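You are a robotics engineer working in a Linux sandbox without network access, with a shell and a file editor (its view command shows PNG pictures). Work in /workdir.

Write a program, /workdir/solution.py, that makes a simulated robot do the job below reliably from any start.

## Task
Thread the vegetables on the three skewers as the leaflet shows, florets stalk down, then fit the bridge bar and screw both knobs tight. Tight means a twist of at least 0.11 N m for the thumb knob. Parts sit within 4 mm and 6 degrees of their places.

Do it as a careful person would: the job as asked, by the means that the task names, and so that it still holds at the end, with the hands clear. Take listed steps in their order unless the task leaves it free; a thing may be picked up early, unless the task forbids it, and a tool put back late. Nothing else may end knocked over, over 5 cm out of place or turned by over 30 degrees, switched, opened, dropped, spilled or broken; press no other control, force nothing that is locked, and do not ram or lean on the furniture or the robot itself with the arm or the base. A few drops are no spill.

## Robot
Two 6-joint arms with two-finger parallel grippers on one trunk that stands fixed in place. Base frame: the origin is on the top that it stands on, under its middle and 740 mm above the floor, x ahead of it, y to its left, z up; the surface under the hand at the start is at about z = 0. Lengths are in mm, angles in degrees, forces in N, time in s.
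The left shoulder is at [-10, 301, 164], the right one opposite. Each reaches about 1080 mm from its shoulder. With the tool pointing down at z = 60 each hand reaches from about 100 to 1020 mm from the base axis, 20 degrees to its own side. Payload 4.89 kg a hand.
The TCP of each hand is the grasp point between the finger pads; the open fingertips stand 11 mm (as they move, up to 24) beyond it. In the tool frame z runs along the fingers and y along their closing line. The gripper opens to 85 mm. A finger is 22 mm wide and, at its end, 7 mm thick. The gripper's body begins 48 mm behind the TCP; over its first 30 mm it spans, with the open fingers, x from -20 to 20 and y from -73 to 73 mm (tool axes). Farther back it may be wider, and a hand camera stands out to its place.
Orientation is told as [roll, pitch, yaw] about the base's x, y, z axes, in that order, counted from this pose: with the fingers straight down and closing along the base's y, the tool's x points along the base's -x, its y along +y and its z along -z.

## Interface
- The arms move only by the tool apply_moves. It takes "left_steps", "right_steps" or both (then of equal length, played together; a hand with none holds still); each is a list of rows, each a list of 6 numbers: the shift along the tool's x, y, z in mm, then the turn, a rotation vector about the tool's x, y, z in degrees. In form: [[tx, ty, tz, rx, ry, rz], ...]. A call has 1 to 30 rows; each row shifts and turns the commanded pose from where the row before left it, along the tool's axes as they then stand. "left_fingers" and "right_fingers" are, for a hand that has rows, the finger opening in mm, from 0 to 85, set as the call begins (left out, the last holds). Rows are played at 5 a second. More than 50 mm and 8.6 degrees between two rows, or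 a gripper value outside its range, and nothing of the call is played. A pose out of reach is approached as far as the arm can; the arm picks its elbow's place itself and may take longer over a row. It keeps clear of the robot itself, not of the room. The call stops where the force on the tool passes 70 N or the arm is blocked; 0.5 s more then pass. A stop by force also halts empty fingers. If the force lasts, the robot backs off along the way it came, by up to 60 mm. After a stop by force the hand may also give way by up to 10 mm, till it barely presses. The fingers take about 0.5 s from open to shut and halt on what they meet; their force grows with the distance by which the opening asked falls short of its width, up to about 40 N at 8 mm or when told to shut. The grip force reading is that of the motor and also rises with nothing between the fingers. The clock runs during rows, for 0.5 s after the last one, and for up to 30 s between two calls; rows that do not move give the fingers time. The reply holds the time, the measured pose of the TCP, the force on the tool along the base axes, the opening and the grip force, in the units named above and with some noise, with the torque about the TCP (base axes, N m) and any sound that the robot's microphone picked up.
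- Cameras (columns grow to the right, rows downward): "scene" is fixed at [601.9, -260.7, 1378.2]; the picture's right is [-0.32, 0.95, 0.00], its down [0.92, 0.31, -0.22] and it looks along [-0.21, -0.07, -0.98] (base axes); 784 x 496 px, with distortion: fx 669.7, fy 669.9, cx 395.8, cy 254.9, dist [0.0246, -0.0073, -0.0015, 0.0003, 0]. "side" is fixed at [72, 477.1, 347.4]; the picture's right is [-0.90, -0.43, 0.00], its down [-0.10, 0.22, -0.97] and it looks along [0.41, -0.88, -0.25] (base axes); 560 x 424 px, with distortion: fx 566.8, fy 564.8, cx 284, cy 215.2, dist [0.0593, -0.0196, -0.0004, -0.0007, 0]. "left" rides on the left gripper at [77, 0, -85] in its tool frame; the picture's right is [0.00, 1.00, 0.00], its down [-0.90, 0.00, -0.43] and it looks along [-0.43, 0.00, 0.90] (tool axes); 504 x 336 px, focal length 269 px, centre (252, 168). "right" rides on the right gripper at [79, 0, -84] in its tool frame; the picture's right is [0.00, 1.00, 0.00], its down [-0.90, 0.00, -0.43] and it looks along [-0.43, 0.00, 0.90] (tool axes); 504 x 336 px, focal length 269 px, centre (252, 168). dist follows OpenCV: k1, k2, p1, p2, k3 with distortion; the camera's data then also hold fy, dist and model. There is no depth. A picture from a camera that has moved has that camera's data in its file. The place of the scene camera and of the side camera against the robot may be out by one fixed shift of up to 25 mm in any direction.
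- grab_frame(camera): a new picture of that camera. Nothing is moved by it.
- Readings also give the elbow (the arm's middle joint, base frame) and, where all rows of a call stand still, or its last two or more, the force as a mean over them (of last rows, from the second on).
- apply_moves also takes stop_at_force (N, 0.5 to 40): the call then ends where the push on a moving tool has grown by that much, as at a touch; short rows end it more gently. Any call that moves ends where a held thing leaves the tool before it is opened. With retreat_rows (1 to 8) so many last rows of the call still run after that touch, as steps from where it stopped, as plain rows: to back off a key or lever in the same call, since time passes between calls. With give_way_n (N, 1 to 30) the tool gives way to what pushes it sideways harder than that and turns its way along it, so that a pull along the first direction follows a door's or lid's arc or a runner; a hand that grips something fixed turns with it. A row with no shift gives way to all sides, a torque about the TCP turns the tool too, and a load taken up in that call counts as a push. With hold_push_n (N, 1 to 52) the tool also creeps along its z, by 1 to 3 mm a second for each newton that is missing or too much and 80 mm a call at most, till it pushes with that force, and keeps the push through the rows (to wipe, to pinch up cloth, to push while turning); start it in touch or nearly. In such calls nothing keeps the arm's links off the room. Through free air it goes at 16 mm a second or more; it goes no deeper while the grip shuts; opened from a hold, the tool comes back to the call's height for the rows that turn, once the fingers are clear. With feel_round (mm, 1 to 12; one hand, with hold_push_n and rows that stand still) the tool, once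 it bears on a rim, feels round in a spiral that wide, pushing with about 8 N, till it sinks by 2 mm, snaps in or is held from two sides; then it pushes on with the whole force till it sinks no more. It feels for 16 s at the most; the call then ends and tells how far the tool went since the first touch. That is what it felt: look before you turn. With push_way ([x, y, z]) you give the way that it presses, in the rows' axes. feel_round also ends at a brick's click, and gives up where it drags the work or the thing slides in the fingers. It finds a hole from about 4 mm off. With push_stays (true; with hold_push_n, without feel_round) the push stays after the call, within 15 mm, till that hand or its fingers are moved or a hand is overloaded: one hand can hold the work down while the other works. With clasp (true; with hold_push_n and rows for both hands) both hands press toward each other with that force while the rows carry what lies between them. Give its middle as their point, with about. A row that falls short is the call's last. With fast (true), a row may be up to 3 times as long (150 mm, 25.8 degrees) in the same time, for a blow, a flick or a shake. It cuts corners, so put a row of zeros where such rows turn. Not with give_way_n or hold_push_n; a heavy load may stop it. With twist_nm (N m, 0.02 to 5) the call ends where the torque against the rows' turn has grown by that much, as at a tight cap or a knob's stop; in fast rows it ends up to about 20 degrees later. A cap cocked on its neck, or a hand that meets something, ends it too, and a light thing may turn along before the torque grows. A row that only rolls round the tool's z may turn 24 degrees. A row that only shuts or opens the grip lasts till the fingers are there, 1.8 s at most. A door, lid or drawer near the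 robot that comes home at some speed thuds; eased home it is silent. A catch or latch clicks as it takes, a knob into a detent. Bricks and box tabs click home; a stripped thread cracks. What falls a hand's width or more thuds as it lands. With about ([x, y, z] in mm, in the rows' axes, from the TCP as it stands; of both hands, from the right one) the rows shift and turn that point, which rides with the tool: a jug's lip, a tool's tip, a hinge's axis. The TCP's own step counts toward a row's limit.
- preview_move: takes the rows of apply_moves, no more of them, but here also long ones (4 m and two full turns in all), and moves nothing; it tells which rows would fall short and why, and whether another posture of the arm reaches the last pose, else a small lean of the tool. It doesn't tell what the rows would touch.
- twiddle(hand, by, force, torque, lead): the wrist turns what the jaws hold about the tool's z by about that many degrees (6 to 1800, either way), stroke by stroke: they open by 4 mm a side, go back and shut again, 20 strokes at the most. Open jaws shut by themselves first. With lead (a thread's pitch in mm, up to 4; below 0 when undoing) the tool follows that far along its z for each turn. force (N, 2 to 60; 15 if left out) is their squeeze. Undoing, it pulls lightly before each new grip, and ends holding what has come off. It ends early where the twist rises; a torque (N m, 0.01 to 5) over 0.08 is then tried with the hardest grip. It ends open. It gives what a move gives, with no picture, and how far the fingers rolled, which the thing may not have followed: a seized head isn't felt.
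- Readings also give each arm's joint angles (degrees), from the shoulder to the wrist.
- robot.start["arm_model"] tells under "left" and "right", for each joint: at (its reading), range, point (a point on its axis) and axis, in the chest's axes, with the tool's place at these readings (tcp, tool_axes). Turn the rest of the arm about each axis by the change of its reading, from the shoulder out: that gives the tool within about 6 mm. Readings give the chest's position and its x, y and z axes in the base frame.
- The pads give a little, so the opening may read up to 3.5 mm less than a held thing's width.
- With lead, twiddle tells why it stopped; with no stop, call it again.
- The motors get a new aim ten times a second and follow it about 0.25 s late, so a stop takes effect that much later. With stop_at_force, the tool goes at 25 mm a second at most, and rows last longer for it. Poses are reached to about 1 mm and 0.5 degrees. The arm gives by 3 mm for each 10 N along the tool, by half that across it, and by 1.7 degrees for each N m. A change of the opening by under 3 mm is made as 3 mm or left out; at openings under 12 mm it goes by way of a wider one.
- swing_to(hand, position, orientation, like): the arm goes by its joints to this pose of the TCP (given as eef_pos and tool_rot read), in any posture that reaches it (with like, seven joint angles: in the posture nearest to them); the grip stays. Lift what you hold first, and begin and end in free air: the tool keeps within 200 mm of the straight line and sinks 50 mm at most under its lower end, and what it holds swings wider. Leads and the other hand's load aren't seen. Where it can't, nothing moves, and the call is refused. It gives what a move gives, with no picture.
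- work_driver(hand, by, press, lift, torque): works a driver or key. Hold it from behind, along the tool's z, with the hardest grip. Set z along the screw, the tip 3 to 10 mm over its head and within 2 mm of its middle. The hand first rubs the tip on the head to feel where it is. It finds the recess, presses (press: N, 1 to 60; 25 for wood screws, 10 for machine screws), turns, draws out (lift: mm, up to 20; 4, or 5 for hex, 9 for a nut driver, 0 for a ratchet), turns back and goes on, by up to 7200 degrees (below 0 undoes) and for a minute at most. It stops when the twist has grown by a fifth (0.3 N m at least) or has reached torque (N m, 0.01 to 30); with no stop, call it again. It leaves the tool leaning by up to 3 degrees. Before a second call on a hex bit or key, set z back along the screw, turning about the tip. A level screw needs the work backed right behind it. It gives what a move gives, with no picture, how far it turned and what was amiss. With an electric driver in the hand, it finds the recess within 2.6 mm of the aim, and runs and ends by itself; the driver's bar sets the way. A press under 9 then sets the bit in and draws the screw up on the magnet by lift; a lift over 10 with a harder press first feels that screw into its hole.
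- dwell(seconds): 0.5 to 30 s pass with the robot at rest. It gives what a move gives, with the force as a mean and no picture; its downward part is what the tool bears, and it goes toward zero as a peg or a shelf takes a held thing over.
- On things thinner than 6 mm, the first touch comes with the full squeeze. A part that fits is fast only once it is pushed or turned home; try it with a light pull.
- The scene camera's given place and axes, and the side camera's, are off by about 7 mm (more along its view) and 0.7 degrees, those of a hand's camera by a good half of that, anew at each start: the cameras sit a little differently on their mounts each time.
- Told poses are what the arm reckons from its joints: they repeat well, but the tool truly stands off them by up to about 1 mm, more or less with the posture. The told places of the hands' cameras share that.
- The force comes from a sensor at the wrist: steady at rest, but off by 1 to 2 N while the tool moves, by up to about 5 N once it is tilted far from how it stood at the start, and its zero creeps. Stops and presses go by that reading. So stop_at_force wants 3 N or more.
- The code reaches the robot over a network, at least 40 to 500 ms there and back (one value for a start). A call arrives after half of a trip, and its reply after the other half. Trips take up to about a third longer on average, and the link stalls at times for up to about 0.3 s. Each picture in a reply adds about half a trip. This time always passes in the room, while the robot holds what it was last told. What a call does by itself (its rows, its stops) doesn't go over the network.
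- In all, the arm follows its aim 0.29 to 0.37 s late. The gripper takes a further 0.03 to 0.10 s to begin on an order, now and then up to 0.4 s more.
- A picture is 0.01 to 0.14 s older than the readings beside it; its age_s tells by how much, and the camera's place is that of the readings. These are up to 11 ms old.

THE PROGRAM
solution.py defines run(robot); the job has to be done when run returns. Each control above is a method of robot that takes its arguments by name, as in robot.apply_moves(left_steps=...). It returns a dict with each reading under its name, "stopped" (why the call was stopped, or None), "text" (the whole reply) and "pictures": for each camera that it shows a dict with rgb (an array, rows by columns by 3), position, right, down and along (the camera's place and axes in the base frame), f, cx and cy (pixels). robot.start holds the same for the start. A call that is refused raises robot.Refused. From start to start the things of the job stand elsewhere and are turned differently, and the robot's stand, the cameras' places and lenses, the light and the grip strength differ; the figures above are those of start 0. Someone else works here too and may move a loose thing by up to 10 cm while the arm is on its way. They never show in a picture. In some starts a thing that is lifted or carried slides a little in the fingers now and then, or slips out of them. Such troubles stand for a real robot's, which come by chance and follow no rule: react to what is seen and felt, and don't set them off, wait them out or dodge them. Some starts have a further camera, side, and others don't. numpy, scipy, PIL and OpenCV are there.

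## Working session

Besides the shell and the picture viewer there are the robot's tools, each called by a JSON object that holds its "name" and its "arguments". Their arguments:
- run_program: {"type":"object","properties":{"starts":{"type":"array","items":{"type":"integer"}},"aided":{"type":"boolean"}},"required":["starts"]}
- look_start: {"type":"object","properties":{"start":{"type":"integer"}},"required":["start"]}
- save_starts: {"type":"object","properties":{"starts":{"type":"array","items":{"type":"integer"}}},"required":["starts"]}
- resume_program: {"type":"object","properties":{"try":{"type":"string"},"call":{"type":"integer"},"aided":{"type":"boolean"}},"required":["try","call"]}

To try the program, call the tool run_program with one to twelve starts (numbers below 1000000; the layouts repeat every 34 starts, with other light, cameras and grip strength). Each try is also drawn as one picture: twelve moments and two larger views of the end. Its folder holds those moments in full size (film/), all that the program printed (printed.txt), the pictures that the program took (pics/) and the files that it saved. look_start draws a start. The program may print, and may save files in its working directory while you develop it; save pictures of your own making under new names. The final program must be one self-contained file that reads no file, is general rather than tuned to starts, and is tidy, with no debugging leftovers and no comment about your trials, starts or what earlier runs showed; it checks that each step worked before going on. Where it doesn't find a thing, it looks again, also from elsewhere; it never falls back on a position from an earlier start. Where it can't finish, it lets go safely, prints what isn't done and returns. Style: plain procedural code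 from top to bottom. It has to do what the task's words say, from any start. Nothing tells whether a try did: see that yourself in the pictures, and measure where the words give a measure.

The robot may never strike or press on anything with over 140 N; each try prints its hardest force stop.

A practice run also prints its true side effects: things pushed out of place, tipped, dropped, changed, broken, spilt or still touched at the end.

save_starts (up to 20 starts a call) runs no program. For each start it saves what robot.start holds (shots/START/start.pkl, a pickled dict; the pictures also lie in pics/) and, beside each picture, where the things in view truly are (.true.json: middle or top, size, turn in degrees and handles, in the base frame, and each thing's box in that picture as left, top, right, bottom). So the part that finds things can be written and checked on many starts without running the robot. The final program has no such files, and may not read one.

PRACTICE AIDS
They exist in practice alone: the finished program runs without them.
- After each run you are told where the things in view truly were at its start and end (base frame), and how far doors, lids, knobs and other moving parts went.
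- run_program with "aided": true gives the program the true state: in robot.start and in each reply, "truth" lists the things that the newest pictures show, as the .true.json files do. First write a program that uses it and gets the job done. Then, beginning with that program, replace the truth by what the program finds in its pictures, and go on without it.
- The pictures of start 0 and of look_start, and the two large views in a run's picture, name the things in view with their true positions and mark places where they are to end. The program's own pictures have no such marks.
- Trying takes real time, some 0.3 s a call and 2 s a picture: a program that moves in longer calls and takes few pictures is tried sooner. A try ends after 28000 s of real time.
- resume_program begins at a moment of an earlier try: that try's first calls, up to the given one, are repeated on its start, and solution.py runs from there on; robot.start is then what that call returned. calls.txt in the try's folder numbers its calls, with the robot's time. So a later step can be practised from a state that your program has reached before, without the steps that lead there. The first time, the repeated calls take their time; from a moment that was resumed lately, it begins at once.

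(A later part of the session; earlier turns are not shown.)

```bash
cd /workdir && cat src/i_thread.py src/j_job.py
```

```text
# ---------------------------------------------------------------- threading

THREAD_PITCH = 1.0
TIGHT = 0.11
STROKE = 90
ASIDES = [(0, 0, 0), (1, 0, 0), (-1, 0, 0), (0, 1, 0), (0, -1, 0), (0, 0, 0.8), (0, 0, -0.8),
          (1.2, 1.2, 0), (-1.2, -1.2, 0), (1.2, -1.2, 0), (-1.2, 1.2, 0), (0, 0, 0)]
OFFSETS = np.stack(np.meshgrid(*[np.arange(-6.0, 6.1, 0.3)] * 2), -1)


def on_skewer(cell, index, z, spin=0.0):
    """A part's pose on a skewer, with its middle at this height and turned by so much against the stand."""
    return make_pose(skewer_foot(cell["stand"], index) + z * UP, cell["stand"][:3, :3] @ turn(spin * UP))


def seat_height(cell, kind, index):
    """The height of the part's middle when it is home."""
    return stack_top(cell, index) + HEIGHT["bar"] * (kind == "knob") + HEIGHT[kind] / 2


def plan_threading(cell, hand, kind, grip, index):
    """The ways to bring the held part down a skewer, as (its turn against the stand, its lowest height), best first."""
    askew = np.degrees(np.arccos(np.clip(-grip[2, 2], -1, 1)))
    if askew > {"knob": 4.0, "bar": 31.0}.get(kind, MOST_LEAN + 3):
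        return []
    spins = np.arange(0, 360, {"bar": 180, "pepper": 90}.get(kind, 15))
    above = SKEWER_TOP + HEIGHT[kind] / 2
    palm = (np.linalg.inv(grip) @ [0, 0, PALM + 5, 1])[2] / max(grip[2, 2] ** 2, 0.3)
    lowest = max(seat_height(cell, kind, index), SKEWER_TOP - palm) + np.array([0, 12, 25]) * (kind != "knob")
    heights = np.r_[np.minimum(lowest, above), above, above + 35]
    tools = np.array([[on_skewer(cell, index, z, spin) for z in heights] for spin in spins]) @ np.linalg.inv(grip)
    room = feasible(dict(cell, bar_on=False), hand, tools, WIDTH[kind] + 10, spare=index)
    plans = [(3 * abs(np.sin(np.radians(spin))) + 2 * level + 0.2 * max(8 - left[level:].min(), 0)
              + abs(solve_joints(cell, hand, tool[3])[0][0, 5]) / 120, spin, heights[level])
             for spin, left, tool in zip(spins, room, tools) for level in range(3) if left[level:].min() > -1]
    return [plan[1:] for plan in sorted(plans)]


def sight_skewer(cell, index, spin):
    """Measures the stand from above the skewer, checks the held part's seat in the fingers, and holds the part ready."""
    hold = cell["hold"]
    hand, kind, load = hold["hand"], hold["kind"], load_balls(hold["kind"], hold["grip"])
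    for _ in range(3):
        before = cell["stand"]
        ready = on_skewer(cell, index, SKEWER_TOP + HEIGHT[kind] / 2 + 30, spin) @ np.linalg.inv(hold["grip"])
        across = unit(ready[:3, 1] * [1, 1, 0])
        upright = make_pose(ready[:3, 3] + 20 * np.cross(across, -UP), np.c_[np.cross(across, -UP), across, -UP])
        if not any(holds(cell) and travel(cell, hand, pose, load=load) for pose in (upright, ready)) or not holds(cell):
            return False
        view = look(cell, hand)
        hold["slid"] = slide_seen(cell, view) > 3.5
        if hold["slid"]:
            return False
        blot_out(view["free"], view, corners_of(kind, view["tool"] @ hold["grip"]))
        if not measure_stand(cell, [view]):
            view = look_at(cell, hand, before[:3, 3], 380, slant=10, fingers=None, load=load)
            if view is None or not measure_stand(cell, [view]):
                return False
        if distance(before, cell["stand"]) < 15 and abs(heading(before) - heading(cell["stand"])) < 10:
            near = distance(pose_of(cell, hand), ready) < 25 and alike(pose_of(cell, hand), ready)
            return near or travel(cell, hand, ready, load=load)
    return False


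def expected_offset(cell, hand, tool):
    """How far from its measured place a hole should find the tip, by where the earlier ones did. One share of
    that is taken to be fixed in the room, the other to turn with the tool."""
    def shares(pose):
        return np.c_[np.eye(2), unit(pose[:2, :2].T).T]

    slopes = np.vstack([1.2 * np.eye(4)] + [shares(pose) for pose, _ in cell["entries"][hand]])
    offsets = np.hstack([np.zeros(4)] + [offset for _, offset in cell["entries"][hand]])
    return shares(tool) @ np.linalg.lstsq(slopes, offsets, rcond=None)[0]


def next_offset(kind, expected, misses):
    """Where to try next. A miss (x, y, depth) sinks the deeper, the nearer the pointed tip was to the hole's middle."""
    belief = np.exp(-np.hypot(np.linalg.norm(OFFSETS - expected, axis=-1), 0.5) / 1.3)
    if misses:
        off = np.linalg.norm(OFFSETS[..., None, :] - np.array(misses)[:, :2], axis=-1)
        rest = np.array(misses)[:, 2] - 0.85 * np.maximum((3.0 if kind == "knob" else 3.6) - off, 0)
        flat = (rest.sum(-1, keepdims=True) + 0.25 * 0.5) / (len(misses) + 0.25)
        belief *= np.prod((1 + ((rest - flat) / 0.8) ** 2) ** -2 * (ramp(off, 0.5, 1.3) + 0.03), axis=-1)
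        belief *= np.exp(-(flat[..., 0] - 0.5) ** 2 / 3)
    return OFFSETS.reshape(-1, 2)[np.argmax(ndimage.gaussian_filter(belief, 2))]


def peck(cell, hand, aim):
    """Comes down gently on the skewer's tip at this tool pose, and goes on a little way where the hole takes the tip."""
    stopped = move_straight(cell, hand, shifted(aim, 3.5 * UP), 4, stop_at_force=4)
    if not stopped and distance(pose_of(cell, hand), aim) > 0.35:
        stopped = move_straight(cell, hand, shifted(aim, 2.5 * UP), 4, stop_at_force=4)
    if not stopped:
        move_straight(cell, hand, shifted(aim, -7 * UP), 0.8, stop_at_force=3.2)


def slide_down(cell, hand, z, force):
    tool = pose_of(cell, hand)
    return move_straight(cell, hand, shifted(tool, (z - tool[2, 3]) * UP), 3.5, stop_at_force=force, give_way_n=3)


def guide_home(cell, hand, z, slack):
    """Takes the part down the skewer; where it catches on the way, eases it off and tries a little aside."""
    first = pose_of(cell, hand)
    for x, y, spin in ASIDES:
        if not slide_down(cell, hand, z, 8) or pose_of(cell, hand)[2, 3] < z + slack:
            return
        lift(cell, hand, 2 * UP)
        place = [first[0, 3] + x, first[1, 3] + y, pose_of(cell, hand)[2, 3]]
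        move_straight(cell, hand, make_pose(place, turn(spin * UP) @ first[:3, :3]))


def enter(cell, index, spin, lowest, pecks):
    """Feels for the skewer's tip round its measured place and guides the held part down. Returns whether it is on."""
    hold, misses = cell["hold"], []
    hand, kind = hold["hand"], hold["kind"]
    touching, deepest = on_skewer(cell, index, np.array([[SKEWER_TOP + HEIGHT[kind] / 2], [lowest]]), spin) @ np.linalg.inv(hold["grip"])
    expected = expected_offset(cell, hand, touching)
    if move_straight(cell, hand, shifted(touching, np.r_[expected, 14]), 12, stop_at_force=8):
        return False
    for _ in range(pecks):
        peck(cell, hand, shifted(touching, np.r_[next_offset(kind, expected, misses), 0]))
        tool = pose_of(cell, hand)
        offset = (tool - touching)[:3, 3] * [1, 1, -1]
        if holds(cell) and offset[2] > 4.5:
            if kind != "knob":
                slide_down(cell, hand, touching[2, 3] - 14, 6)
            hold["slid"] = slide_seen(cell, look(cell, hand)) > 5
        depth = touching[2, 3] - pose_of(cell, hand)[2, 3]
        if holds(cell) and not hold["slid"] and depth > (4.5 if kind == "knob" else 11):
            cell["entries"][hand].append((touching, np.clip(offset[:2], -3, 3)))
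            if kind != "knob":
                guide_home(cell, hand, deepest[2, 3], 2.5 if kind == "bar" else 12)
            return True
        misses.append(offset)
        lift(cell, hand, (max(depth, 0) + 4) * UP)
        if depth < -2:
            hold["grip"] = np.linalg.inv(tool) @ shifted(tool @ hold["grip"], depth * UP)
        if depth < -2 or hold["slid"] or not holds(cell):
            break
    return False


def let_go(cell, hand):
    """Opens the fingers a little and draws them up, clear of the skewers."""
    set_fingers(cell, hand, opening_of(cell, hand) + 10)
    lift(cell, hand, (SKEWER_TOP + 62 - pose_of(cell, hand)[2, 3]) * UP, 15)


def turn_knob(cell, hand):
    """Screws the knob between the fingers down till its twist first rises."""
    for _ in range(5):
        try:
            cell["reading"] = cell["robot"].twiddle(hand=hand, by=720, lead=THREAD_PITCH, torque=1.5 * TIGHT)
        except cell["robot"].Refused:
            return
        if cell["reading"]["stopped"]:
            return


def twists(cell, hand, step, count):
    """Rolls the tool in small steps, and returns the twist against it after each. Ends early once that stays high."""
    felt = []
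    while len(felt) < count and (len(felt) < 14 or np.mean(felt[-6:]) < 2.5 * TIGHT):
        play(cell, hand, [[0, 0, 0, 0, 0, step]])
        felt.append(cell["reading"][hand + "_torque"][2] * np.sign(step))
    return np.array(felt)


def feels_tight(cell, hand):
    """Rocks the knob a little back and forth. Returns whether it bears well over the twist asked for, both ways."""
    back, forth = [np.median(twists(cell, hand, step, 7)[2:]) for step in (-0.5, 0.75)]
    return back > 1.3 * TIGHT and (back + forth) / 2 > 1.7 * TIGHT


def tighten(cell, hand, tool, least):
    """Turns the knob on, in at least so many strokes, till it feels tight. Returns the number of strokes, or None."""
    for strokes in range(9):
        move_straight(cell, hand, make_pose(tool[:3, 3], turn(STROKE / 2 * UP) @ tool[:3, :3]))
        play(cell, hand, [STILL] * 5, 0)
        tight = strokes >= least and feels_tight(cell, hand)
        runs_free = not tight and twists(cell, hand, 4, STROKE // 4).max() < 0.6 * TIGHT
        set_fingers(cell, hand, 42)
        if tight:
            return strokes
        if runs_free:
            turn_knob(cell, hand)
    return None


def try_knob(cell, index, least):
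    """Takes hold of a knob on its skewer and tightens it. Returns the number of strokes that took, or None."""
    grip, z = plain_grip("knob"), seat_height(cell, "knob", index)
    for hand in (cell["hand"], OTHER[cell["hand"]]):
        spins = [spin for spin, _ in plan_threading(as_if_parked(cell, OTHER[hand]), hand, "knob", grip, index)]
        spins = [spin for spin in spins if all((spin + more) % 360 in spins for more in range(-STROKE // 2, STROKE // 2 + 1, 15))]
        for spin in spins[:9:3]:
            above = on_skewer(cell, index, z + 50, spin) @ np.linalg.inv(grip)
            if use_hand(cell, hand) and travel(cell, hand, above, 45) and measure_stand(cell, [look(cell, hand)]):
                tool = on_skewer(cell, index, z + 0.5, spin) @ np.linalg.inv(grip)
                tool = shifted(tool, np.r_[expected_offset(cell, hand, tool), 0])
                blocked = move_straight(cell, hand, shifted(tool, 30 * UP)) or move_straight(cell, hand, tool, 4, stop_at_force=5)
                strokes = None if blocked else tighten(cell, hand, tool, least)
                let_go(cell, hand)
                if not blocked:
                    return strokes
    return None


def tighten_knobs(cell, indices):
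    """The stacks settle under the bar, and tightening one knob eases the other. So the knobs are taken in turn
    till one that needs no further stroke follows one that was left tight."""
    for visit, index in enumerate(indices * 4):
        strokes = try_knob(cell, index, int(visit < len(indices)))
        if strokes is None:
            cell["tight"].discard(index)
        else:
            cell["tight"] = {index} if strokes else cell["tight"] | {index}
        if cell["tight"] == set(indices):
            return


def seen_on_skewer(cell, kind, index, view):
    """Whether the view shows a part of this kind at its place on the skewer, by its colour and its edges."""
    seat = on_skewer(cell, index, seat_height(cell, kind, index))
    fits = [fit_shape(kind, seat @ make_pose([0, 0, 0], way), [view], [0.5, 0.5, 1.5, 1, 1, 10], (6, 4, 3, 3))
            for way in next(lying_ways(kind))]
    pose, scores = max(fits, key=lambda fit: fit[1]["all"])
    radius = {"corn": 18.0, "bar": 8.0, "knob": 8.0}.get(kind, 12.0)
    pixels = project(view, carry(pose, rings((radius, min(HEIGHT[kind] / 2, 11)))))
    colour = sample(view["maps"]["metal" if kind == "bar" else kind] * view["free"], pixels).mean()
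    return min(colour, scores["all"]) > 0.3


def thread(cell, index):
    """Puts the held part on a skewer and lets go of it there. Returns whether it did."""
    hold = cell["hold"]
    hand, kind = hold["hand"], hold["kind"]
    for pecks in (7, 7, 12):
        for spin, lowest in plan_threading(cell, hand, kind, hold["grip"], index)[:9:3]:
            if not hold["slid"] and sight_skewer(cell, index, spin):
                break
        else:
            return False
        if enter(cell, index, spin, lowest, pecks):
            if kind == "knob":
                turn_knob(cell, hand)
            let_go(cell, hand)
            return True
        lift(cell, hand, 25 * UP)
    return False


# ---------------------------------------------------------------- the job

def next_part(cell, kind, search):
    """The likeliest loose part of this kind that has not been tried too often; those seen for sure come first."""
    parts = [part for part in cell["parts"] if part["kind"] == kind and len(part["hands failed"]) <= search + 4 * part["sure"]]
    return min(parts, default=None,
               key=lambda part: doubt(cell, part["pose"], part["score"] + part["sure"]) + 200 * len(part["hands failed"]))


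def fetch(cell, part, index):
    """Gets the part into the hand that suits it best. Returns whether it did."""
    for _ in range(2):
        hand = choose_hand(cell, part, index)
        views = examine(cell, hand, part) if use_hand(cell, hand) else None
        part["sure"] = views is not None
        if views is None or tilt(part["pose"]) < 5 and part["kind"] != "pepper" or choose_hand(cell, part, index) == hand:
            break
    if views and take(cell, hand, part, index, views):
        return True
    part["hands failed"].append(hand)
    look_round(cell, part["kind"], part["pose"][:3, 3])
    return False


def shows_threaded(cell, kind, index, felt):
    """Looks whether a part sits on the skewer: one view must show it where it was felt to go on, else two."""
    hand, view = cell["hand"], look(cell, cell["hand"])
    first = seen_on_skewer(cell, kind, index, view)
    if first and felt:
        return True
    top = skewer_foot(cell["stand"], index) + stack_top(cell, index) * UP
    other = look_at(cell, hand, top, 240, [view], slant=18)
    if other is None or not measure_stand(cell, [view, other]):
        return felt
    return (any if felt else all)(seen_on_skewer(cell, kind, index, each) for each in (view, other))


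def fit_part(cell, kind, index):
    """Gets one part of this kind onto the skewer. Returns whether it is there."""
    for search, attempt in itertools.product(range(4), range(9)):
        if search and not attempt:
            survey(cell, search)
        part = next_part(cell, kind, search // 2)
        if part is not None and fetch(cell, part, index):
            hand = cell["hand"]
            threaded = holds(cell) and thread(cell, index)
            if holds(cell):
                put_down(cell)
            if holds(cell):
                return False
            place, cell["hold"] = pose_of(cell, hand)[:3, 3], None
            over_skewer = np.linalg.norm(place[:2] - skewer_foot(cell["stand"], index)[:2]) < 45
            if (threaded or over_skewer) and shows_threaded(cell, kind, index, threaded):
                return True
            look_round(cell, kind, place)
    return False


def do_job(cell):
    """Goes through the leaflet's steps, and stops at the first that fails."""
    if not any(survey(cell, again) for again in range(3)):
        return
    for layer in LAYERS:
        for index, kind in enumerate(layer):
            if not fit_part(cell, kind, index):
                return
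            cell["stacks"][index].append(kind)
    cell["bar_on"] = fit_part(cell, "bar", 1)
    if cell["bar_on"]:
        tighten_knobs(cell, [index for index in (0, 2) if fit_part(cell, "knob", index)])


def stand_back(cell):
    """Sets down what a hand may still hold, and takes the hand away."""
    hand = cell["hand"]
    if holds(cell):
        tool = pose_of(cell, hand)
        move_straight(cell, hand, shifted(tool, -tool[2, 3] * UP), 5, stop_at_force=4)
        let_go(cell, hand)
    if hand:
        park(cell, hand)


def run(robot):
    cell = begin(robot)
    do_job(cell)
    stand_back(cell)
    undone = [f"{kind} in layer {number + 1} of the {SKEWERS[index]} skewer" for number, layer in enumerate(LAYERS)
              for index, kind in enumerate(layer) if len(cell["stacks"][index]) <= number]
    undone += ["bridge bar"] * (not cell["bar_on"]) + [f"{SKEWERS[index]} knob" for index in (0, 2) if index not in cell["tight"]]
    print("Not done: " + ", ".join(undone) if undone else "Done: all threaded, the bar is on and both knobs are tight.")
```

{"name": "run_program", "arguments": {"starts": [20,22,17,4], "aided": true}}

```text
start 20: the program ran to its end; ended at 1417 s after 736 calls; force stops 0; side effects: none; picture: runs/037_start20/film.png
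truly, at the start (base frame, mm): roasting stand middle [368.0, -540.0, 62.0], turned -90.0 degrees; corn cob round middle [431.0, -263.0, 19.0], turned -155.0 degrees; pepper square middle [189.0, -557.0, 6.0], turned 98.0 degrees; courgette round middle [459.0, -425.0, 10.0], turned -22.0 degrees; cored floret middle [119.0, -786.0, 16.0], turned -42.0 degrees; courgette round middle [425.0, -136.0, 10.0], turned -171.0 degrees; cored floret middle [129.0, -678.0, 16.0], turned -23.0 degrees; corn cob round middle [432.0, -338.0, 19.0], turned 36.0 degrees; pepper square middle [201.0, -835.0, 6.0], turned 160.0 degrees; pepper square middle [208.0, -628.0, 6.0], turned -67.0 degrees; courgette round middle [350.0, -337.0, 18.0], turned 116.0 degrees; cored floret middle [274.0, -558.0, 16.0], turned -70.0 degrees; corn cob round middle [209.0, -374.0, 17.0], turned 112.0 degrees; bridge bar middle [459.0, -553.0, 5.0], turned -89.0 degrees; thumb knob middle [210.0, -493.0, 9.0], turned 34.0 degrees; thumb knob middle [198.0, -699.0, 9.0], turned -7.0 degrees
truly, at the end (base frame, mm): roasting stand middle [368.0, -540.0, 62.0], turned -90.0 degrees; corn cob round middle [431.0, -263.0, 19.0], turned -155.0 degrees; pepper square middle [125.0, -498.0, 6.0], turned 128.0 degrees; courgette round middle [369.0, -541.0, 26.0], turned -126.0 degrees; cored floret middle [369.0, -474.0, 86.0], turned -163.0 degrees; courgette round middle [368.0, -474.0, 60.0], turned 92.0 degrees; cored floret middle [368.0, -607.0, 64.0], turned -77.0 degrees; corn cob round middle [368.0, -539.0, 79.0], turned -41.0 degrees; pepper square middle [367.0, -474.0, 44.0], turned -179.0 degrees; pepper square middle [369.0, -605.0, 22.0], turned -180.0 degrees; courgette round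 middle [369.0, -606.0, 38.0], turned -174.0 degrees; cored floret middle [369.0, -540.0, 52.0], turned 45.0 degrees; corn cob round middle [368.0, -473.0, 27.0], turned -154.0 degrees; bridge bar middle [459.0, -553.0, 5.0], turned -89.0 degrees; thumb knob middle [210.0, -493.0, 9.0], turned 34.0 degrees; thumb knob middle [198.0, -699.0, 9.0], turned -7.0 degrees
Not done: pepper in layer 4 of the middle skewer, corn in layer 4 of the right skewer, bridge bar, left knob, right knob
real 1169 s cpu 112 s

start 22: the program ran to its end; ended at 1414 s after 677 calls; force stops 0; side effects: none; picture: runs/037_start22/film.png
truly, at the start (base frame, mm): roasting stand middle [374.0, -152.0, 62.0], turned -90.0 degrees; corn cob round middle [274.0, -7.0, 11.0], turned 49.0 degrees; pepper square middle [190.0, -150.0, 6.0], turned -66.0 degrees; courgette round middle [339.0, 82.0, 18.0], turned 5.0 degrees; cored floret middle [202.0, -289.0, 16.0], turned -61.0 degrees; courgette round middle [475.0, -235.0, 10.0], turned -106.0 degrees; cored floret middle [388.0, -374.0, 24.0], turned 122.0 degrees; corn cob round middle [406.0, 187.0, 19.0], turned 84.0 degrees; pepper square middle [373.0, -478.0, 6.0], turned 87.0 degrees; pepper square middle [197.0, -357.0, 6.0], turned 132.0 degrees; courgette round middle [284.0, -110.0, 10.0], turned 99.0 degrees; cored floret middle [546.0, -387.0, 16.0], turned 62.0 degrees; corn cob round middle [153.0, 14.0, 11.0], turned 9.0 degrees; bridge bar middle [452.0, -110.0, 5.0], turned -91.0 degrees; thumb knob middle [153.0, -225.0, 9.0], turned -162.0 degrees; thumb knob middle [254.0, -165.0, 9.0], turned -96.0 degrees
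truly, at the end (base frame, mm): roasting stand middle [372.0, -150.0, 62.0], turned -90.0 degrees; corn cob round middle [371.0, -83.0, 27.0], turned -18.0 degrees; pepper square middle [372.0, -215.0, 22.0], turned 179.0 degrees; courgette round middle [373.0, -84.0, 60.0], turned 53.0 degrees; cored floret middle [372.0, -216.0, 64.0], turned -167.0 degrees; courgette round middle [372.0, -215.0, 38.0], turned -14.0 degrees; cored floret middle [372.0, -150.0, 52.0], turned 27.0 degrees; corn cob round middle [373.0, -216.0, 91.0], turned 178.0 degrees; pepper square middle [372.0, -150.0, 96.0], turned -177.0 degrees; pepper square middle [373.0, -83.0, 44.0], turned -179.0 degrees; courgette round middle [372.0, -150.0, 26.0], turned -164.0 degrees; cored floret middle [372.0, -83.0, 86.0], turned -20.0 degrees; corn cob round middle [372.0, -150.0, 79.0], turned -74.0 degrees; bridge bar middle [372.0, -150.0, 107.0], turned 90.0 degrees; thumb knob middle [372.0, -216.0, 120.0], turned -114.0 degrees; thumb knob middle [372.0, -84.0, 120.0], turned 112.0 degrees
Done: all threaded, the bar is on and both knobs are tight.
real 2650 s cpu 59 s

start 17: the program ran to its end; ended at 1196 s after 588 calls; force stops 0; side effects: none; picture: runs/037_start17/film.png
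truly, at the start (base frame, mm): roasting stand middle [361.0, -141.0, 62.0], turned -87.0 degrees; corn cob round middle [229.0, -118.0, 11.0], turned -17.0 degrees; pepper square middle [206.0, -299.0, 6.0], turned 124.0 degrees; courgette round middle [337.0, 30.0, 18.0], turned -72.0 degrees; cored floret middle [596.0, -373.0, 16.0], turned -138.0 degrees; courgette round middle [156.0, 112.0, 10.0], turned -69.0 degrees; cored floret middle [373.0, -299.0, 24.0], turned -149.0 degrees; corn cob round middle [444.0, 48.0, 19.0], turned 174.0 degrees; pepper square middle [194.0, -193.0, 6.0], turned 73.0 degrees; pepper square middle [378.0, -381.0, 14.0], turned 164.0 degrees; courgette round middle [445.0, 237.0, 10.0], turned 137.0 degrees; cored floret middle [406.0, -492.0, 16.0], turned -124.0 degrees; corn cob round middle [331.0, 140.0, 19.0], turned -85.0 degrees; bridge bar middle [468.0, -179.0, 5.0], turned -99.0 degrees; thumb knob middle [182.0, -29.0, 9.0], turned 98.0 degrees; thumb knob middle [269.0, -197.0, 9.0], turned 175.0 degrees
truly, at the end (base frame, mm): roasting stand middle [360.0, -139.0, 62.0], turned -87.0 degrees; corn cob round middle [357.0, -73.0, 27.0], turned -102.0 degrees; pepper square middle [356.0, -73.0, 44.0], turned 3.0 degrees; courgette round middle [360.0, -140.0, 26.0], turned -167.0 degrees; cored floret middle [363.0, -204.0, 64.0], turned -56.0 degrees; courgette round middle [364.0, -204.0, 38.0], turned 30.0 degrees; cored floret middle [360.0, -140.0, 52.0], turned -49.0 degrees; corn cob round middle [361.0, -139.0, 79.0], turned -88.0 degrees; pepper square middle [363.0, -204.0, 22.0], turned -88.0 degrees; pepper square middle [360.0, -139.0, 96.0], turned -177.0 degrees; courgette round middle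 [357.0, -73.0, 60.0], turned -136.0 degrees; cored floret middle [357.0, -72.0, 86.0], turned -173.0 degrees; corn cob round middle [364.0, -205.0, 91.0], turned -164.0 degrees; bridge bar middle [360.0, -138.0, 107.0], turned 92.0 degrees; thumb knob middle [363.0, -205.0, 120.0], turned 143.0 degrees; thumb knob middle [357.0, -73.0, 120.0], turned -27.0 degrees
Done: all threaded, the bar is on and both knobs are tight.
real 2431 s cpu 54 s

start 4: the program ran to its end; ended at 1672 s after 738 calls; force stops 0; side effects: none; picture: runs/037_start4/film.png
truly, at the start (base frame, mm): roasting stand middle [368.0, -140.0, 62.0], turned -90.0 degrees; corn cob round middle [434.0, 24.0, 19.0], turned 119.0 degrees; pepper square middle [549.0, -393.0, 6.0], turned 94.0 degrees; courgette round middle [140.0, 124.0, 10.0], turned -8.0 degrees; cored floret middle [177.0, -323.0, 16.0], turned -4.0 degrees; courgette round middle [109.0, 62.0, 10.0], turned 80.0 degrees; cored floret middle [255.0, -182.0, 16.0], turned -80.0 degrees; corn cob round middle [211.0, -52.0, 11.0], turned -155.0 degrees; pepper square middle [259.0, -405.0, 14.0], turned -145.0 degrees; pepper square middle [191.0, -436.0, 6.0], turned -174.0 degrees; courgette round middle [355.0, 3.0, 16.0], turned 68.0 degrees; cored floret middle [371.0, -409.0, 24.0], turned -78.0 degrees; corn cob round middle [414.0, 118.0, 19.0], turned 103.0 degrees; bridge bar middle [455.0, -125.0, 5.0], turned -91.0 degrees; thumb knob middle [194.0, -223.0, 9.0], turned -157.0 degrees; thumb knob middle [146.0, -32.0, 9.0], turned 31.0 degrees
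truly, at the end (base frame, mm): roasting stand middle [366.0, -138.0, 62.0], turned -90.0 degrees; corn cob round middle [365.0, -72.0, 27.0], turned -153.0 degrees; pepper square middle [366.0, -204.0, 22.0], turned 179.0 degrees; courgette round middle [365.0, -204.0, 38.0], turned 68.0 degrees; cored floret middle [366.0, -204.0, 64.0], turned 93.0 degrees; courgette round middle [365.0, -72.0, 60.0], turned 172.0 degrees; cored floret middle [365.0, -137.0, 52.0], turned 22.0 degrees; corn cob round middle [365.0, -139.0, 79.0], turned 112.0 degrees; pepper square middle [366.0, -73.0, 44.0], turned 90.0 degrees; pepper square middle [365.0, -139.0, 96.0], turned -2.0 degrees; courgette round middle [366.0, -139.0, 26.0], turned -179.0 degrees; cored floret middle [364.0, -72.0, 86.0], turned -166.0 degrees; corn cob round middle [367.0, -204.0, 91.0], turned 177.0 degrees; bridge bar middle [366.0, -139.0, 107.0], turned -89.0 degrees; thumb knob middle [365.0, -72.0, 120.0], turned -112.0 degrees; thumb knob middle [366.0, -204.0, 120.0], turned -43.0 degrees
Done: all threaded, the bar is on and both knobs are tight.
real 3419 s cpu 58 s
```

```bash
cd /workdir && grep -n "=== pepper on 1" runs/037_start20/log.txt; awk '/=== pepper on 1/{f=1} f' runs/037_start20/log.txt | cut -c1-260 | head -120
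```

```text
136:1093  939  === pepper on 1
1093  939  === pepper on 1
1106  950    measure_part pepper [ 355.7 -121.1   -6.4] tilt 81.9 yaw 74.2 score 0.31 v[121, 122] err [-11.3 352.9 -50.4] true tilt 0 yaw -179.0
1106  950   examine NOT THERE [ 356. -114.    6.]
1117  957    measure_stand [0.75][ 369.3 -527.    -0. ] tilt 0.0 yaw -89.0 err [ 1.3 13.   0. ] true tilt 0 yaw -90.0 v124
1117  957   look_round [([123.0, -499.0], 0.93, 5), ([356.0, -114.0], 0.85, 1)]
1206 1020   survey True wall -939.0 leaflets [[516.0, -777.0, -354.0], [579.0, -36.0, 411.0]] parts {'corn': 4, 'courgette': 2, 'pepper': 2, 'floret': 2, 'knob': 6, 'bar': 7}
1287 1076   survey True wall -939.0 leaflets [[516.0, -777.0, -357.0], [579.0, -36.0, 411.0]] parts {'corn': 4, 'courgette': 3, 'pepper': 2, 'floret': 4, 'knob': 6, 'bar': 7}
1301 1086    measure_part pepper [ 125.9 -498.5    6. ] tilt 0.0 yaw 37.9 score 0.77 v[157, 158] err [ 0.9 -0.5  0. ] true tilt 0 yaw 128.0
1307 1092    refused ['take'] right [ 133.6 -508.5   27.9]
1307 1093    refused ['take'] right [ 133.6 -508.5   27.9]
1307 1093    refused ['take'] right [ 136.4 -512.    24.7]
1307 1094    refused ['take'] right [ 136.4 -512.    24.7]
1307 1094    refused ['take'] right [ 139.1 -508.5   24.3]
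1307 1094    refused ['take'] right [ 139.1 -508.5   24.3]
1307 1094   take right FAILED [ 125.9 -498.5    6. ] tilt 0.0 yaw 37.9 w 50.9 0.0N F [0.1, -0.2, -0.2]
1317 1100    measure_stand [0.65, 0.66]FAILED v160
1317 1100   look_round [([126.0, -499.0], 0.93, 6), ([356.0, -114.0], 0.85, 1)]
1333 1113    measure_part pepper [ 358.6 -108.5   -6.5] tilt 81.3 yaw -87.8 score 0.34 v[161, 162] err [ -8.4 365.5 -50.5] true tilt 0 yaw -179.0
1333 1113   examine NOT THERE [ 356. -114.    6.]
1343 1120    measure_stand [0.0]FAILED v164
1343 1120   look_round [([126.0, -499.0], 0.93, 6), ([356.0, -114.0], 0.85, 2)]
1404 1163   survey True wall -939.0 leaflets [[516.0, -777.0, -357.0], [579.0, -36.0, 390.0]] parts {'corn': 4, 'courgette': 4, 'pepper': 2, 'floret': 5, 'knob': 7, 'bar': 7}
1404 1163  fit_part FAILED
```

View /workdir/runs/037_start20/film.png

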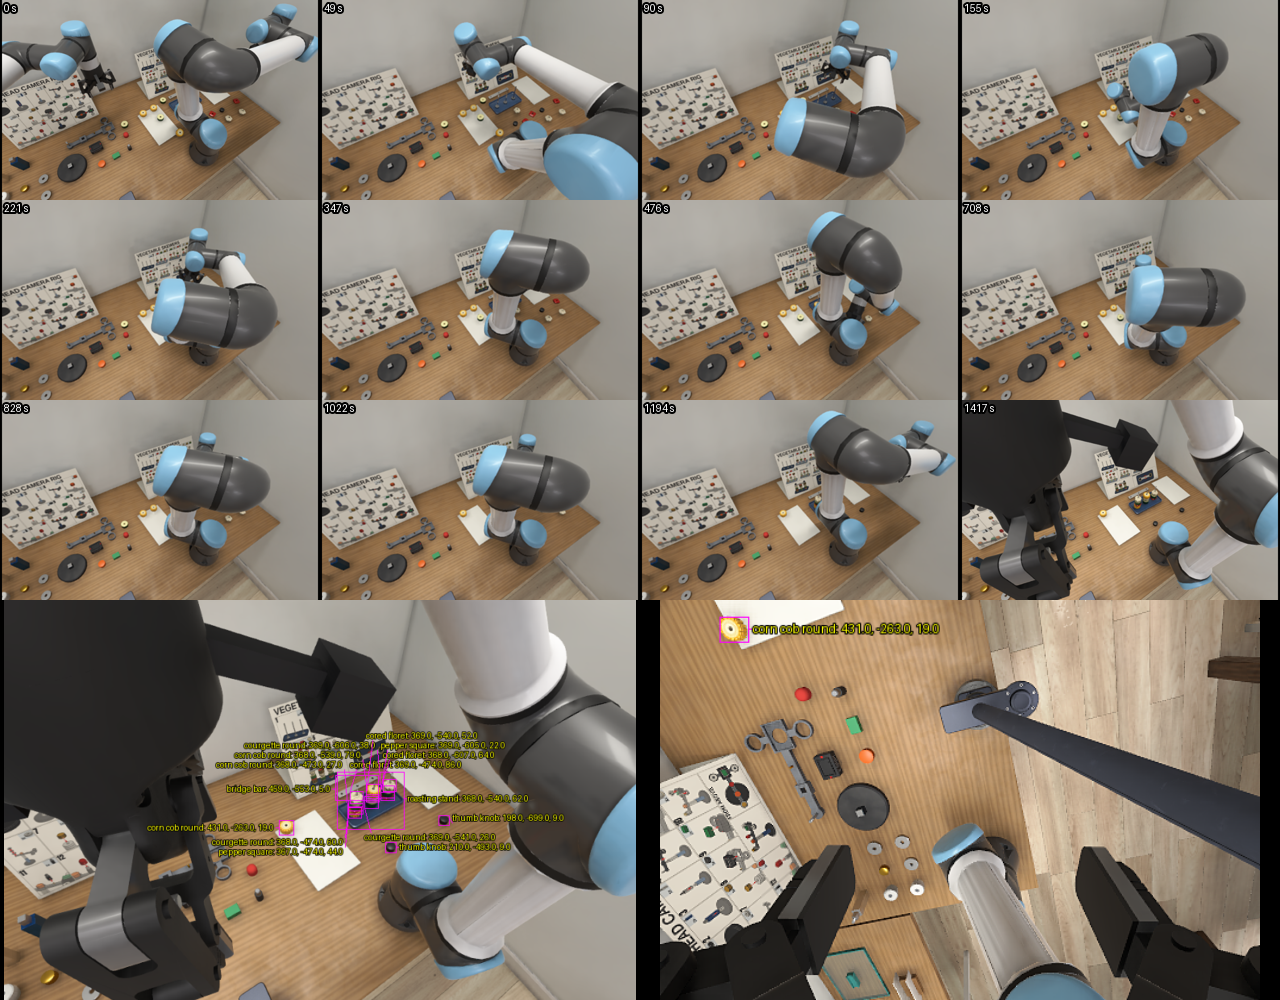

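```bash
cd /workdir && sed -n 1,135p runs/037_start20/log.txt | cut -c1-230
```

```text
  90   55    measure_stand [0.97][ 368.3 -540.    -0. ] tilt 0.0 yaw -89.9 err [ 0.3 -0.   0. ] true tilt 0 yaw -90.0 v19
  90   55   learn_camera right True [-1.2  3.  -1.8] [-0.21, -0.22, -0.38]
  90   55  survey True wall -939.0 leaflets [[519.0, -777.0, -351.0], [579.0, -36.0, 438.0]] parts {'corn': 4, 'courgette': 5, 'pepper': 4, 'floret': 6, 'knob': 6, 'bar': 6}
  90   55  === corn on 0
 102   64    measure_part corn [ 208.6 -374.6   15.9] tilt 17.5 yaw -12.9 score 0.77 v[20, 21] err [-0.4 -0.6 -1.1] true tilt 20 yaw 112.0
 129   85   take right ok [ 3.3 -0.  14.3] askew 37.4 w 41.2 9.9N F [-0.7, -0.2, -0.1]
 134   90    slide_seen 1.6 of 20 v24 err [ 0.9  0.9 -2.1] true tilt 41 yaw -158.0
 134   90    measure_stand [0.92][ 368.9 -539.2   -0. ] tilt 0.0 yaw -90.1 err [0.9 0.8 0. ] true tilt 0 yaw -90.0 v24
 148  106    slide_seen 2.2 of 20 v25 err [ 1.3  0.9 -2.3] true tilt 4 yaw -153.0
 154  113   enter True spin 165 aim [0. 0.] (0.1,-0.3)6.8
 160  117    seen_on_skewer True v26 err [ 1.  -0.2  0. ] true tilt 0 yaw -153.0
 160  117  === courgette on 1
 171  124    measure_part courgette [ 459.2 -424.7   10. ] tilt 0.0 yaw 10.1 score 0.78 v[27, 28] err [ 0.2  0.3 -0. ] true tilt 0 yaw -22.0
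 193  139   take right ok [ 0.1 -0.  15.5] askew 0.3 w 36.8 10.5N F [0.2, 0.1, -0.3]
 197  146    slide_seen 0.4 of 84 v31 err [0.2 1.3 0. ] true tilt 0 yaw -127.0
 197  146    measure_stand [0.97][ 368.8 -539.9   -0. ] tilt 0.0 yaw -89.8 err [0.8 0.1 0. ] true tilt 0 yaw -90.0 v31
 210  159    slide_seen 0.2 of 84 v32 err [-0.   1.3  0.5] true tilt 0 yaw -126.0
 215  165   enter True spin 0 aim [ 0.1 -0.2] (-0.5,0.1)7.1
 220  169    seen_on_skewer True v33 err [-0.2  1.1  0. ] true tilt 0 yaw -126.0
 220  169  === pepper on 2
 231  177    measure_part pepper [ 189.7 -556.9    6. ] tilt 0.0 yaw 9.2 score 0.73 v[34, 35] err [ 0.7  0.1 -0. ] true tilt 0 yaw 98.0
 237  185    refused ['take'] right [ 195.  -556.    28.2]
 237  185    refused ['take'] right [ 195.  -556.    28.2]
 259  197   take right FAILED [ 190.2 -556.9    6. ] tilt 0.0 yaw 8.6 w 51.1 0.1N F [0.8, 0.1, 0.4]
 273  205    measure_stand [0.89][ 368.9 -540.1   -0. ] tilt 0.0 yaw -89.9 err [ 0.9 -0.1  0. ] true tilt 0 yaw -90.0 v38
 273  205   look_round [([212.0, -627.0], 0.91, 0), ([143.0, -513.0], 0.93, 0), ([206.0, -834.0], 0.95, 0)]
 285  214    measure_part pepper [ 209.7 -628.6    6. ] tilt 0.0 yaw 23.7 score 0.84 v[39, 40] err [ 1.7 -0.6  0. ] true tilt 0 yaw -67.0
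 310  234   take right ok [-0.1  0.  19.1] askew -0.1 w 34.4 10.7N F [0.1, 0.1, -0.3]
 320  244    slide_seen 1.1 of 29 v43 err [-1.6  0.3 -0.2] true tilt 0 yaw -179.0
 320  244    measure_stand [0.94][ 368.1 -540.    -0. ] tilt 0.0 yaw -90.0 err [0.1 0.  0. ] true tilt 0 yaw -90.0 v43
 340  263    slide_seen 0.2 of 29 v44 err [-1.5 -0.1  0.3] true tilt 0 yaw -179.0
 345  268   enter True spin 0 aim [-0.1 -0.1] (-0.2,-0.4)2.6 (-0.4,1.1)7.0
 350  272    seen_on_skewer True v45 err [-0.9  0.   0. ] true tilt 0 yaw -179.0
 350  272  === pepper on 0
 360  280    measure_part pepper [ 137.9 -511.7    6. ] tilt 0.0 yaw 95.9 score 0.74 v[46, 47] err [ 0.9 -0.7 -0. ] true tilt 0 yaw 95.0
 399  310    STOP ['take'] [ 144.8 -517.7   31. ] w 29.5 0.8N F [0.5, -0.2, 2.9] stopped in row 5 (right hand): the held thing left the tool; the commanded pose is now the measured one
 405  314   take right FAILED [ 137.9 -511.8    6. ] tilt 0.0 yaw 96.1 w 58.8 0.1N F [0.2, 0.1, 0.6]
 418  323    measure_stand [0.67, 0.66]FAILED v50
 418  323   look_round [([138.0, -512.0], 0.93, 1), ([206.0, -834.0], 0.95, 0), ([356.0, -114.0], 0.85, 0)]
 432  333    measure_part pepper [ 132.4 -508.7    6. ] tilt 0.0 yaw 0.6 score 0.80 v[51, 52] err [ 1.4 -0.7 -0. ] true tilt 0 yaw 91.0
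 438  339    refused ['take'] right [ 137.8 -514.    26.6]
 480  370   take right FAILED [ 132.5 -508.7    6. ] tilt 0.0 yaw 0.4 w 58.0 0.0N F [0.8, 0.1, 1.1]
 488  376    measure_stand [0.75, 0.76][ 367.5 -540.6   -0. ] tilt 0.0 yaw -89.8 err [-0.5 -0.6  0. ] true tilt 0 yaw -90.0 v55
 488  376   look_round [([133.0, -509.0], 0.93, 2), ([206.0, -834.0], 0.95, 0), ([356.0, -114.0], 0.85, 0)]
 500  385    measure_part pepper [ 128.  -501.1    6. ] tilt 0.0 yaw 28.5 score 0.86 v[56, 57] err [ 1.  -1.1 -0. ] true tilt 0 yaw 118.0
 506  393     refused ['drag'] right [ 140.  -584.2   35.4]
 506  393     refused ['drag'] right [ 140.  -584.2   35.4]
 506  394     refused ['drag'] right [ 134.3 -597.4   32.5]
 506  394     refused ['drag'] right [ 129.1 -595.1   35.4]
 506  395     refused ['drag'] right [ 129.1 -595.1   35.4]
 506  395     refused ['drag'] right [ 139.5 -593.4   32.5]
 506  396     refused ['drag'] right [ 138.7 -587.8   35.4]
 506  396     refused ['drag'] right [ 138.7 -587.8   35.4]
 506  397     refused ['drag'] right [ 135.8 -596.5   32.5]
 506  398     refused ['drag'] right [ 132.6 -593.8   35.4]
 506  398     refused ['drag'] right [ 132.6 -593.8   35.4]
 506  399     refused ['drag'] right [ 140.  -591.9   33. ]
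 506  399    drag right to [ 128.  -501.1    6. ]
 506  399   take right FAILED [ 128.  -501.1    6. ] tilt 0.0 yaw 28.5 w 0.0 22.6N F [0.1, -0.3, 1.0]
 520  404    measure_stand [0.77, 0.77][ 366.1 -540.4   -0. ] tilt 0.0 yaw -90.9 err [-1.9 -0.4  0. ] true tilt 0 yaw -90.0 v59
 520  404   look_round [([128.0, -501.0], 0.93, 3), ([206.0, -834.0], 0.95, 0), ([356.0, -114.0], 0.85, 0)]
 532  414    measure_part pepper [ 127.8 -501.     6. ] tilt 0.0 yaw 28.8 score 0.86 v[60, 61] err [ 0.8 -1.  -0. ] true tilt 0 yaw 118.0
 538  421    refused ['take'] right [ 136.  -515.9   24.7]
 538  421    refused ['take'] right [ 136.2 -509.8   27.4]
 538  421    refused ['take'] right [ 133.8 -512.1   27.8]
 538  422    refused ['take'] right [ 136.  -515.9   24.7]
 538  422    refused ['take'] right [ 136.2 -509.8   27.4]
 538  423    refused ['take'] right [ 133.8 -512.1   27.8]
 555  432    STOP ['take'] [ 139.2 -513.5   25.3] w 34.0 3.4N F [0.6, -0.3, 2.5] stopped in row 3 (right hand): the held thing left the tool; the commanded pose is now the measured one
 571  445   take right FAILED [ 127.9 -501.1    6. ] tilt 0.0 yaw 28.4 w 54.8 0.2N F [0.9, -0.1, 1.4]
 578  450    measure_stand [0.85, 0.85][ 368.8 -540.2   -0. ] tilt 0.0 yaw -89.8 err [ 0.8 -0.2  0. ] true tilt 0 yaw -90.0 v64
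 578  450   look_round [([128.0, -501.0], 0.93, 4), ([206.0, -834.0], 0.95, 0), ([356.0, -114.0], 0.85, 0)]
 589  460    measure_part pepper [ 125.3 -499.2    6.7] tilt 8.4 yaw 37.2 score 0.86 v[65, 66] err [ 0.3 -1.2  0.7] true tilt 0 yaw 128.0
 609  476    measure_stand [0.94][ 368.6 -541.     0. ] tilt 0.0 yaw -90.0 err [ 0.6 -1.   0. ] true tilt 0 yaw -90.0 v67
 609  476   learn_camera left True [-3.4 -0.9 -2.4] [0.17, 0.18, 0.44]
 621  484    measure_part pepper [ 123.1 -499.3    9.5] tilt 18.8 yaw -144.1 score 0.61 v[68, 69] err [-1.9 -1.3  3.5] true tilt 0 yaw 128.0
 621  487    drag left to [ 123.1 -499.3    9.5]
 621  487   take left FAILED [ 123.1 -499.3    9.5] tilt 18.8 yaw -144.1 w 85.2 0.1N F [0.3, 1.2, 0.8]
 637  498    measure_stand [0.88, 0.88][ 367.1 -540.7    0. ] tilt 0.0 yaw -89.9 err [-0.9 -0.7  0. ] true tilt 0 yaw -90.0 v71
 637  498   look_round [([123.0, -499.0], 0.93, 5), ([206.0, -834.0], 0.95, 0), ([356.0, -114.0], 0.85, 0)]
 663  515    measure_part pepper [ 202.9 -835.9    6. ] tilt 0.0 yaw 69.1 score 0.78 v[72, 73] err [ 1.9 -0.9 -0. ] true tilt 0 yaw 160.0
 683  532   take right ok [ 0.   0.  19.5] askew 0.0 w 34.4 10.0N F [-0.4, -0.4, -0.4]
 687  537    slide_seen 1.2 of 42 v76 err [ 0.4  0.3 -0.4] true tilt 0 yaw -179.0
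 687  537    measure_stand [0.94][ 367.9 -539.8   -0. ] tilt 0.0 yaw -89.9 err [-0.1  0.2  0. ] true tilt 0 yaw -90.0 v76
 700  552    slide_seen 0.9 of 42 v77 err [ 0.8  0.9 -0.4] true tilt 0 yaw -179.0
 705  558   enter True spin 180 aim [-0.2  0.4] (-0.0,0.7)7.2
 710  562    seen_on_skewer True v78 err [0.8 0.2 0. ] true tilt 0 yaw -179.0
 710  562  === floret on 1
 722  572    measure_part floret [ 275.4 -558.5   16. ] tilt 0.0 yaw -21.0 score 0.71 v[79, 80] err [ 1.4 -0.5  0. ] true tilt 0 yaw -70.0
 745  589   take right ok [ 0.1  0.  14.9] askew 0.2 w 36.8 10.2N F [-0.2, -0.2, -1.3]
 750  596    slide_seen 0.6 of 51 v83 err [0.4 0.6 0.5] true tilt 0 yaw 44.0
 750  596    measure_stand [0.95][ 368.6 -540.    -0. ] tilt 0.0 yaw -89.8 err [ 0.6 -0.   0. ] true tilt 0 yaw -90.0 v83
 763  611    slide_seen 0.5 of 51 v84 err [0.3 1.  0. ] true tilt 2 yaw 44.0
 769  620   enter True spin 180 aim [-0.   0.4] (0.4,-0.1)7.6
 774  624    seen_on_skewer True v85 err [-0.4 -0.   0. ] true tilt 0 yaw 44.0
 774  624  === courgette on 2
 785  634    measure_part courgette [ 349.9 -337.2   18. ] tilt 0.0 yaw 10.8 score 0.70 v[86, 87] err [-0.1 -0.2 -0. ] true tilt 0 yaw 116.0
 807  653   take right ok [-0.2  0.  15.5] askew 0.4 w 37.6 12.7N F [0.4, -0.2, -1.3]
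 818  666    slide_seen 0.2 of 86 v90 err [ 2.1  0.1 -0.1] true tilt 0 yaw -168.0
 818  666    measure_stand [0.95][ 369.1 -540.    -0. ] tilt 0.0 yaw -89.9 err [ 1.1 -0.   0. ] true tilt 0 yaw -90.0 v90
 854  705    slide_seen 0.7 of 86 v91 err [ 2.7  0.6 -0.4] true tilt 3 yaw -169.0
 859  713   enter True spin 180 aim [-0.2 -0.2] (-0.0,-0.1)2.7 (-1.4,0.1)2.4 (-0.9,-1.1)2.0 (0.3,0.8)7.2
 864  719    seen_on_skewer True v92 err [ 0.2 -0.   0. ] true tilt 0 yaw -174.0
 864  719  === courgette on 0
 877  729    measure_part courgette [ 424.1 -136.5   10. ] tilt 0.0 yaw 11.0 score 0.74 v[93, 94] err [-0.9 -0.5 -0. ] true tilt 0 yaw -171.0
 895  742   take right ok [ 0.1  0.  16. ] askew 0.1 w 38.4 10.0N F [-0.5, -0.3, -1.4]
 900  748    slide_seen 0.6 of 87 v97 err [-0.1  1.8  0.1] true tilt 0 yaw 91.0
 900  748    measure_stand [0.96][ 368.6 -539.4   -0. ] tilt 0.0 yaw -89.8 err [0.6 0.6 0. ] true tilt 0 yaw -90.0 v97
 913  761    slide_seen 0.5 of 87 v98 err [-0.5  1.9  0. ] true tilt 0 yaw 91.0
 918  768   enter True spin 0 aim [0.  0.3] (-0.4,0.1)6.5
 923  773    seen_on_skewer True v99 err [0.3 0.6 0. ] true tilt 0 yaw 92.0
 923  773  === corn on 1
 935  783    measure_part corn [ 432.1 -338.1   19. ] tilt 0.0 yaw -8.2 score 0.84 v[100, 101] err [ 0.1 -0.1 -0. ] true tilt 0 yaw 36.0
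 953  797   take right ok [ 0.1  0.  13.5] askew -0.4 w 42.0 10.4N F [0.1, 0.0, -1.6]
 957  803    slide_seen 0.3 of 84 v104 err [-0.9 -0.8  0.5] true tilt 0 yaw -41.0
 957  803    measure_stand [0.95][ 368.2 -539.8   -0. ] tilt 0.0 yaw -90.0 err [0.2 0.2 0. ] true tilt 0 yaw -90.0 v104
 970  818    slide_seen 0.4 of 84 v105 err [-1.3 -0.5  0.3] true tilt 0 yaw -42.0
 975  826   enter True spin 0 aim [-0.1  0.3] (-0.1,1.0)7.1
 979  829    seen_on_skewer True v106 err [ 0.2 -0.8  0. ] true tilt 0 yaw -41.0
 979  829  === floret on 2
 988  837    measure_part floret [ 129.8 -678.4   16. ] tilt 0.0 yaw -38.0 score 0.74 v[107, 108] err [ 0.8 -0.4  0. ] true tilt 0 yaw -23.0
1006  850   take right ok [-0.4 -0.  15.3] askew -0.2 w 38.4 9.6N F [0.2, 0.4, -1.7]
1010  855    slide_seen 0.4 of 52 v111 err [ 0.2  0.8 -0. ] true tilt 1 yaw -78.0
1010  855    measure_stand [0.97][ 368.4 -539.9   -0. ] tilt 0.0 yaw -89.9 err [0.4 0.1 0. ] true tilt 0 yaw -90.0 v111
1021  867    slide_seen 0.3 of 52 v112 err [0.8 1.3 0.1] true tilt 1 yaw -78.0
1027  874   enter True spin 345 aim [-0.   0.4] (-0.1,0.0)7.9
1032  879    seen_on_skewer True v113 err [0.5 1.1 0. ] true tilt 0 yaw -77.0
1032  879  === floret on 0
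1044  889    measure_part floret [ 120.6 -786.1   16. ] tilt 0.0 yaw 23.4 score 0.74 v[114, 115] err [ 1.6 -0.1  0. ] true tilt 0 yaw -42.0
1066  906   take right ok [-0.1 -0.  14.8] askew -0.2 w 37.6 14.4N F [0.0, 0.1, -1.5]
1071  912    slide_seen 0.3 of 51 v118 err [ 1.   0.1 -0.4] true tilt 0 yaw -163.0
1071  912    measure_stand [0.95][ 369.  -539.4   -0. ] tilt 0.0 yaw -89.8 err [1.  0.6 0. ] true tilt 0 yaw -90.0 v118
1084  924    slide_seen 0.4 of 51 v119 err [ 1.   0.1 -0.7] true tilt 0 yaw -163.0
1089  931   enter True spin 0 aim [-0.1  0.2] (-0.2,0.2)6.1
1093  939    seen_on_skewer True v120 err [-0.2  0.6  0. ] true tilt 0 yaw -163.0
```

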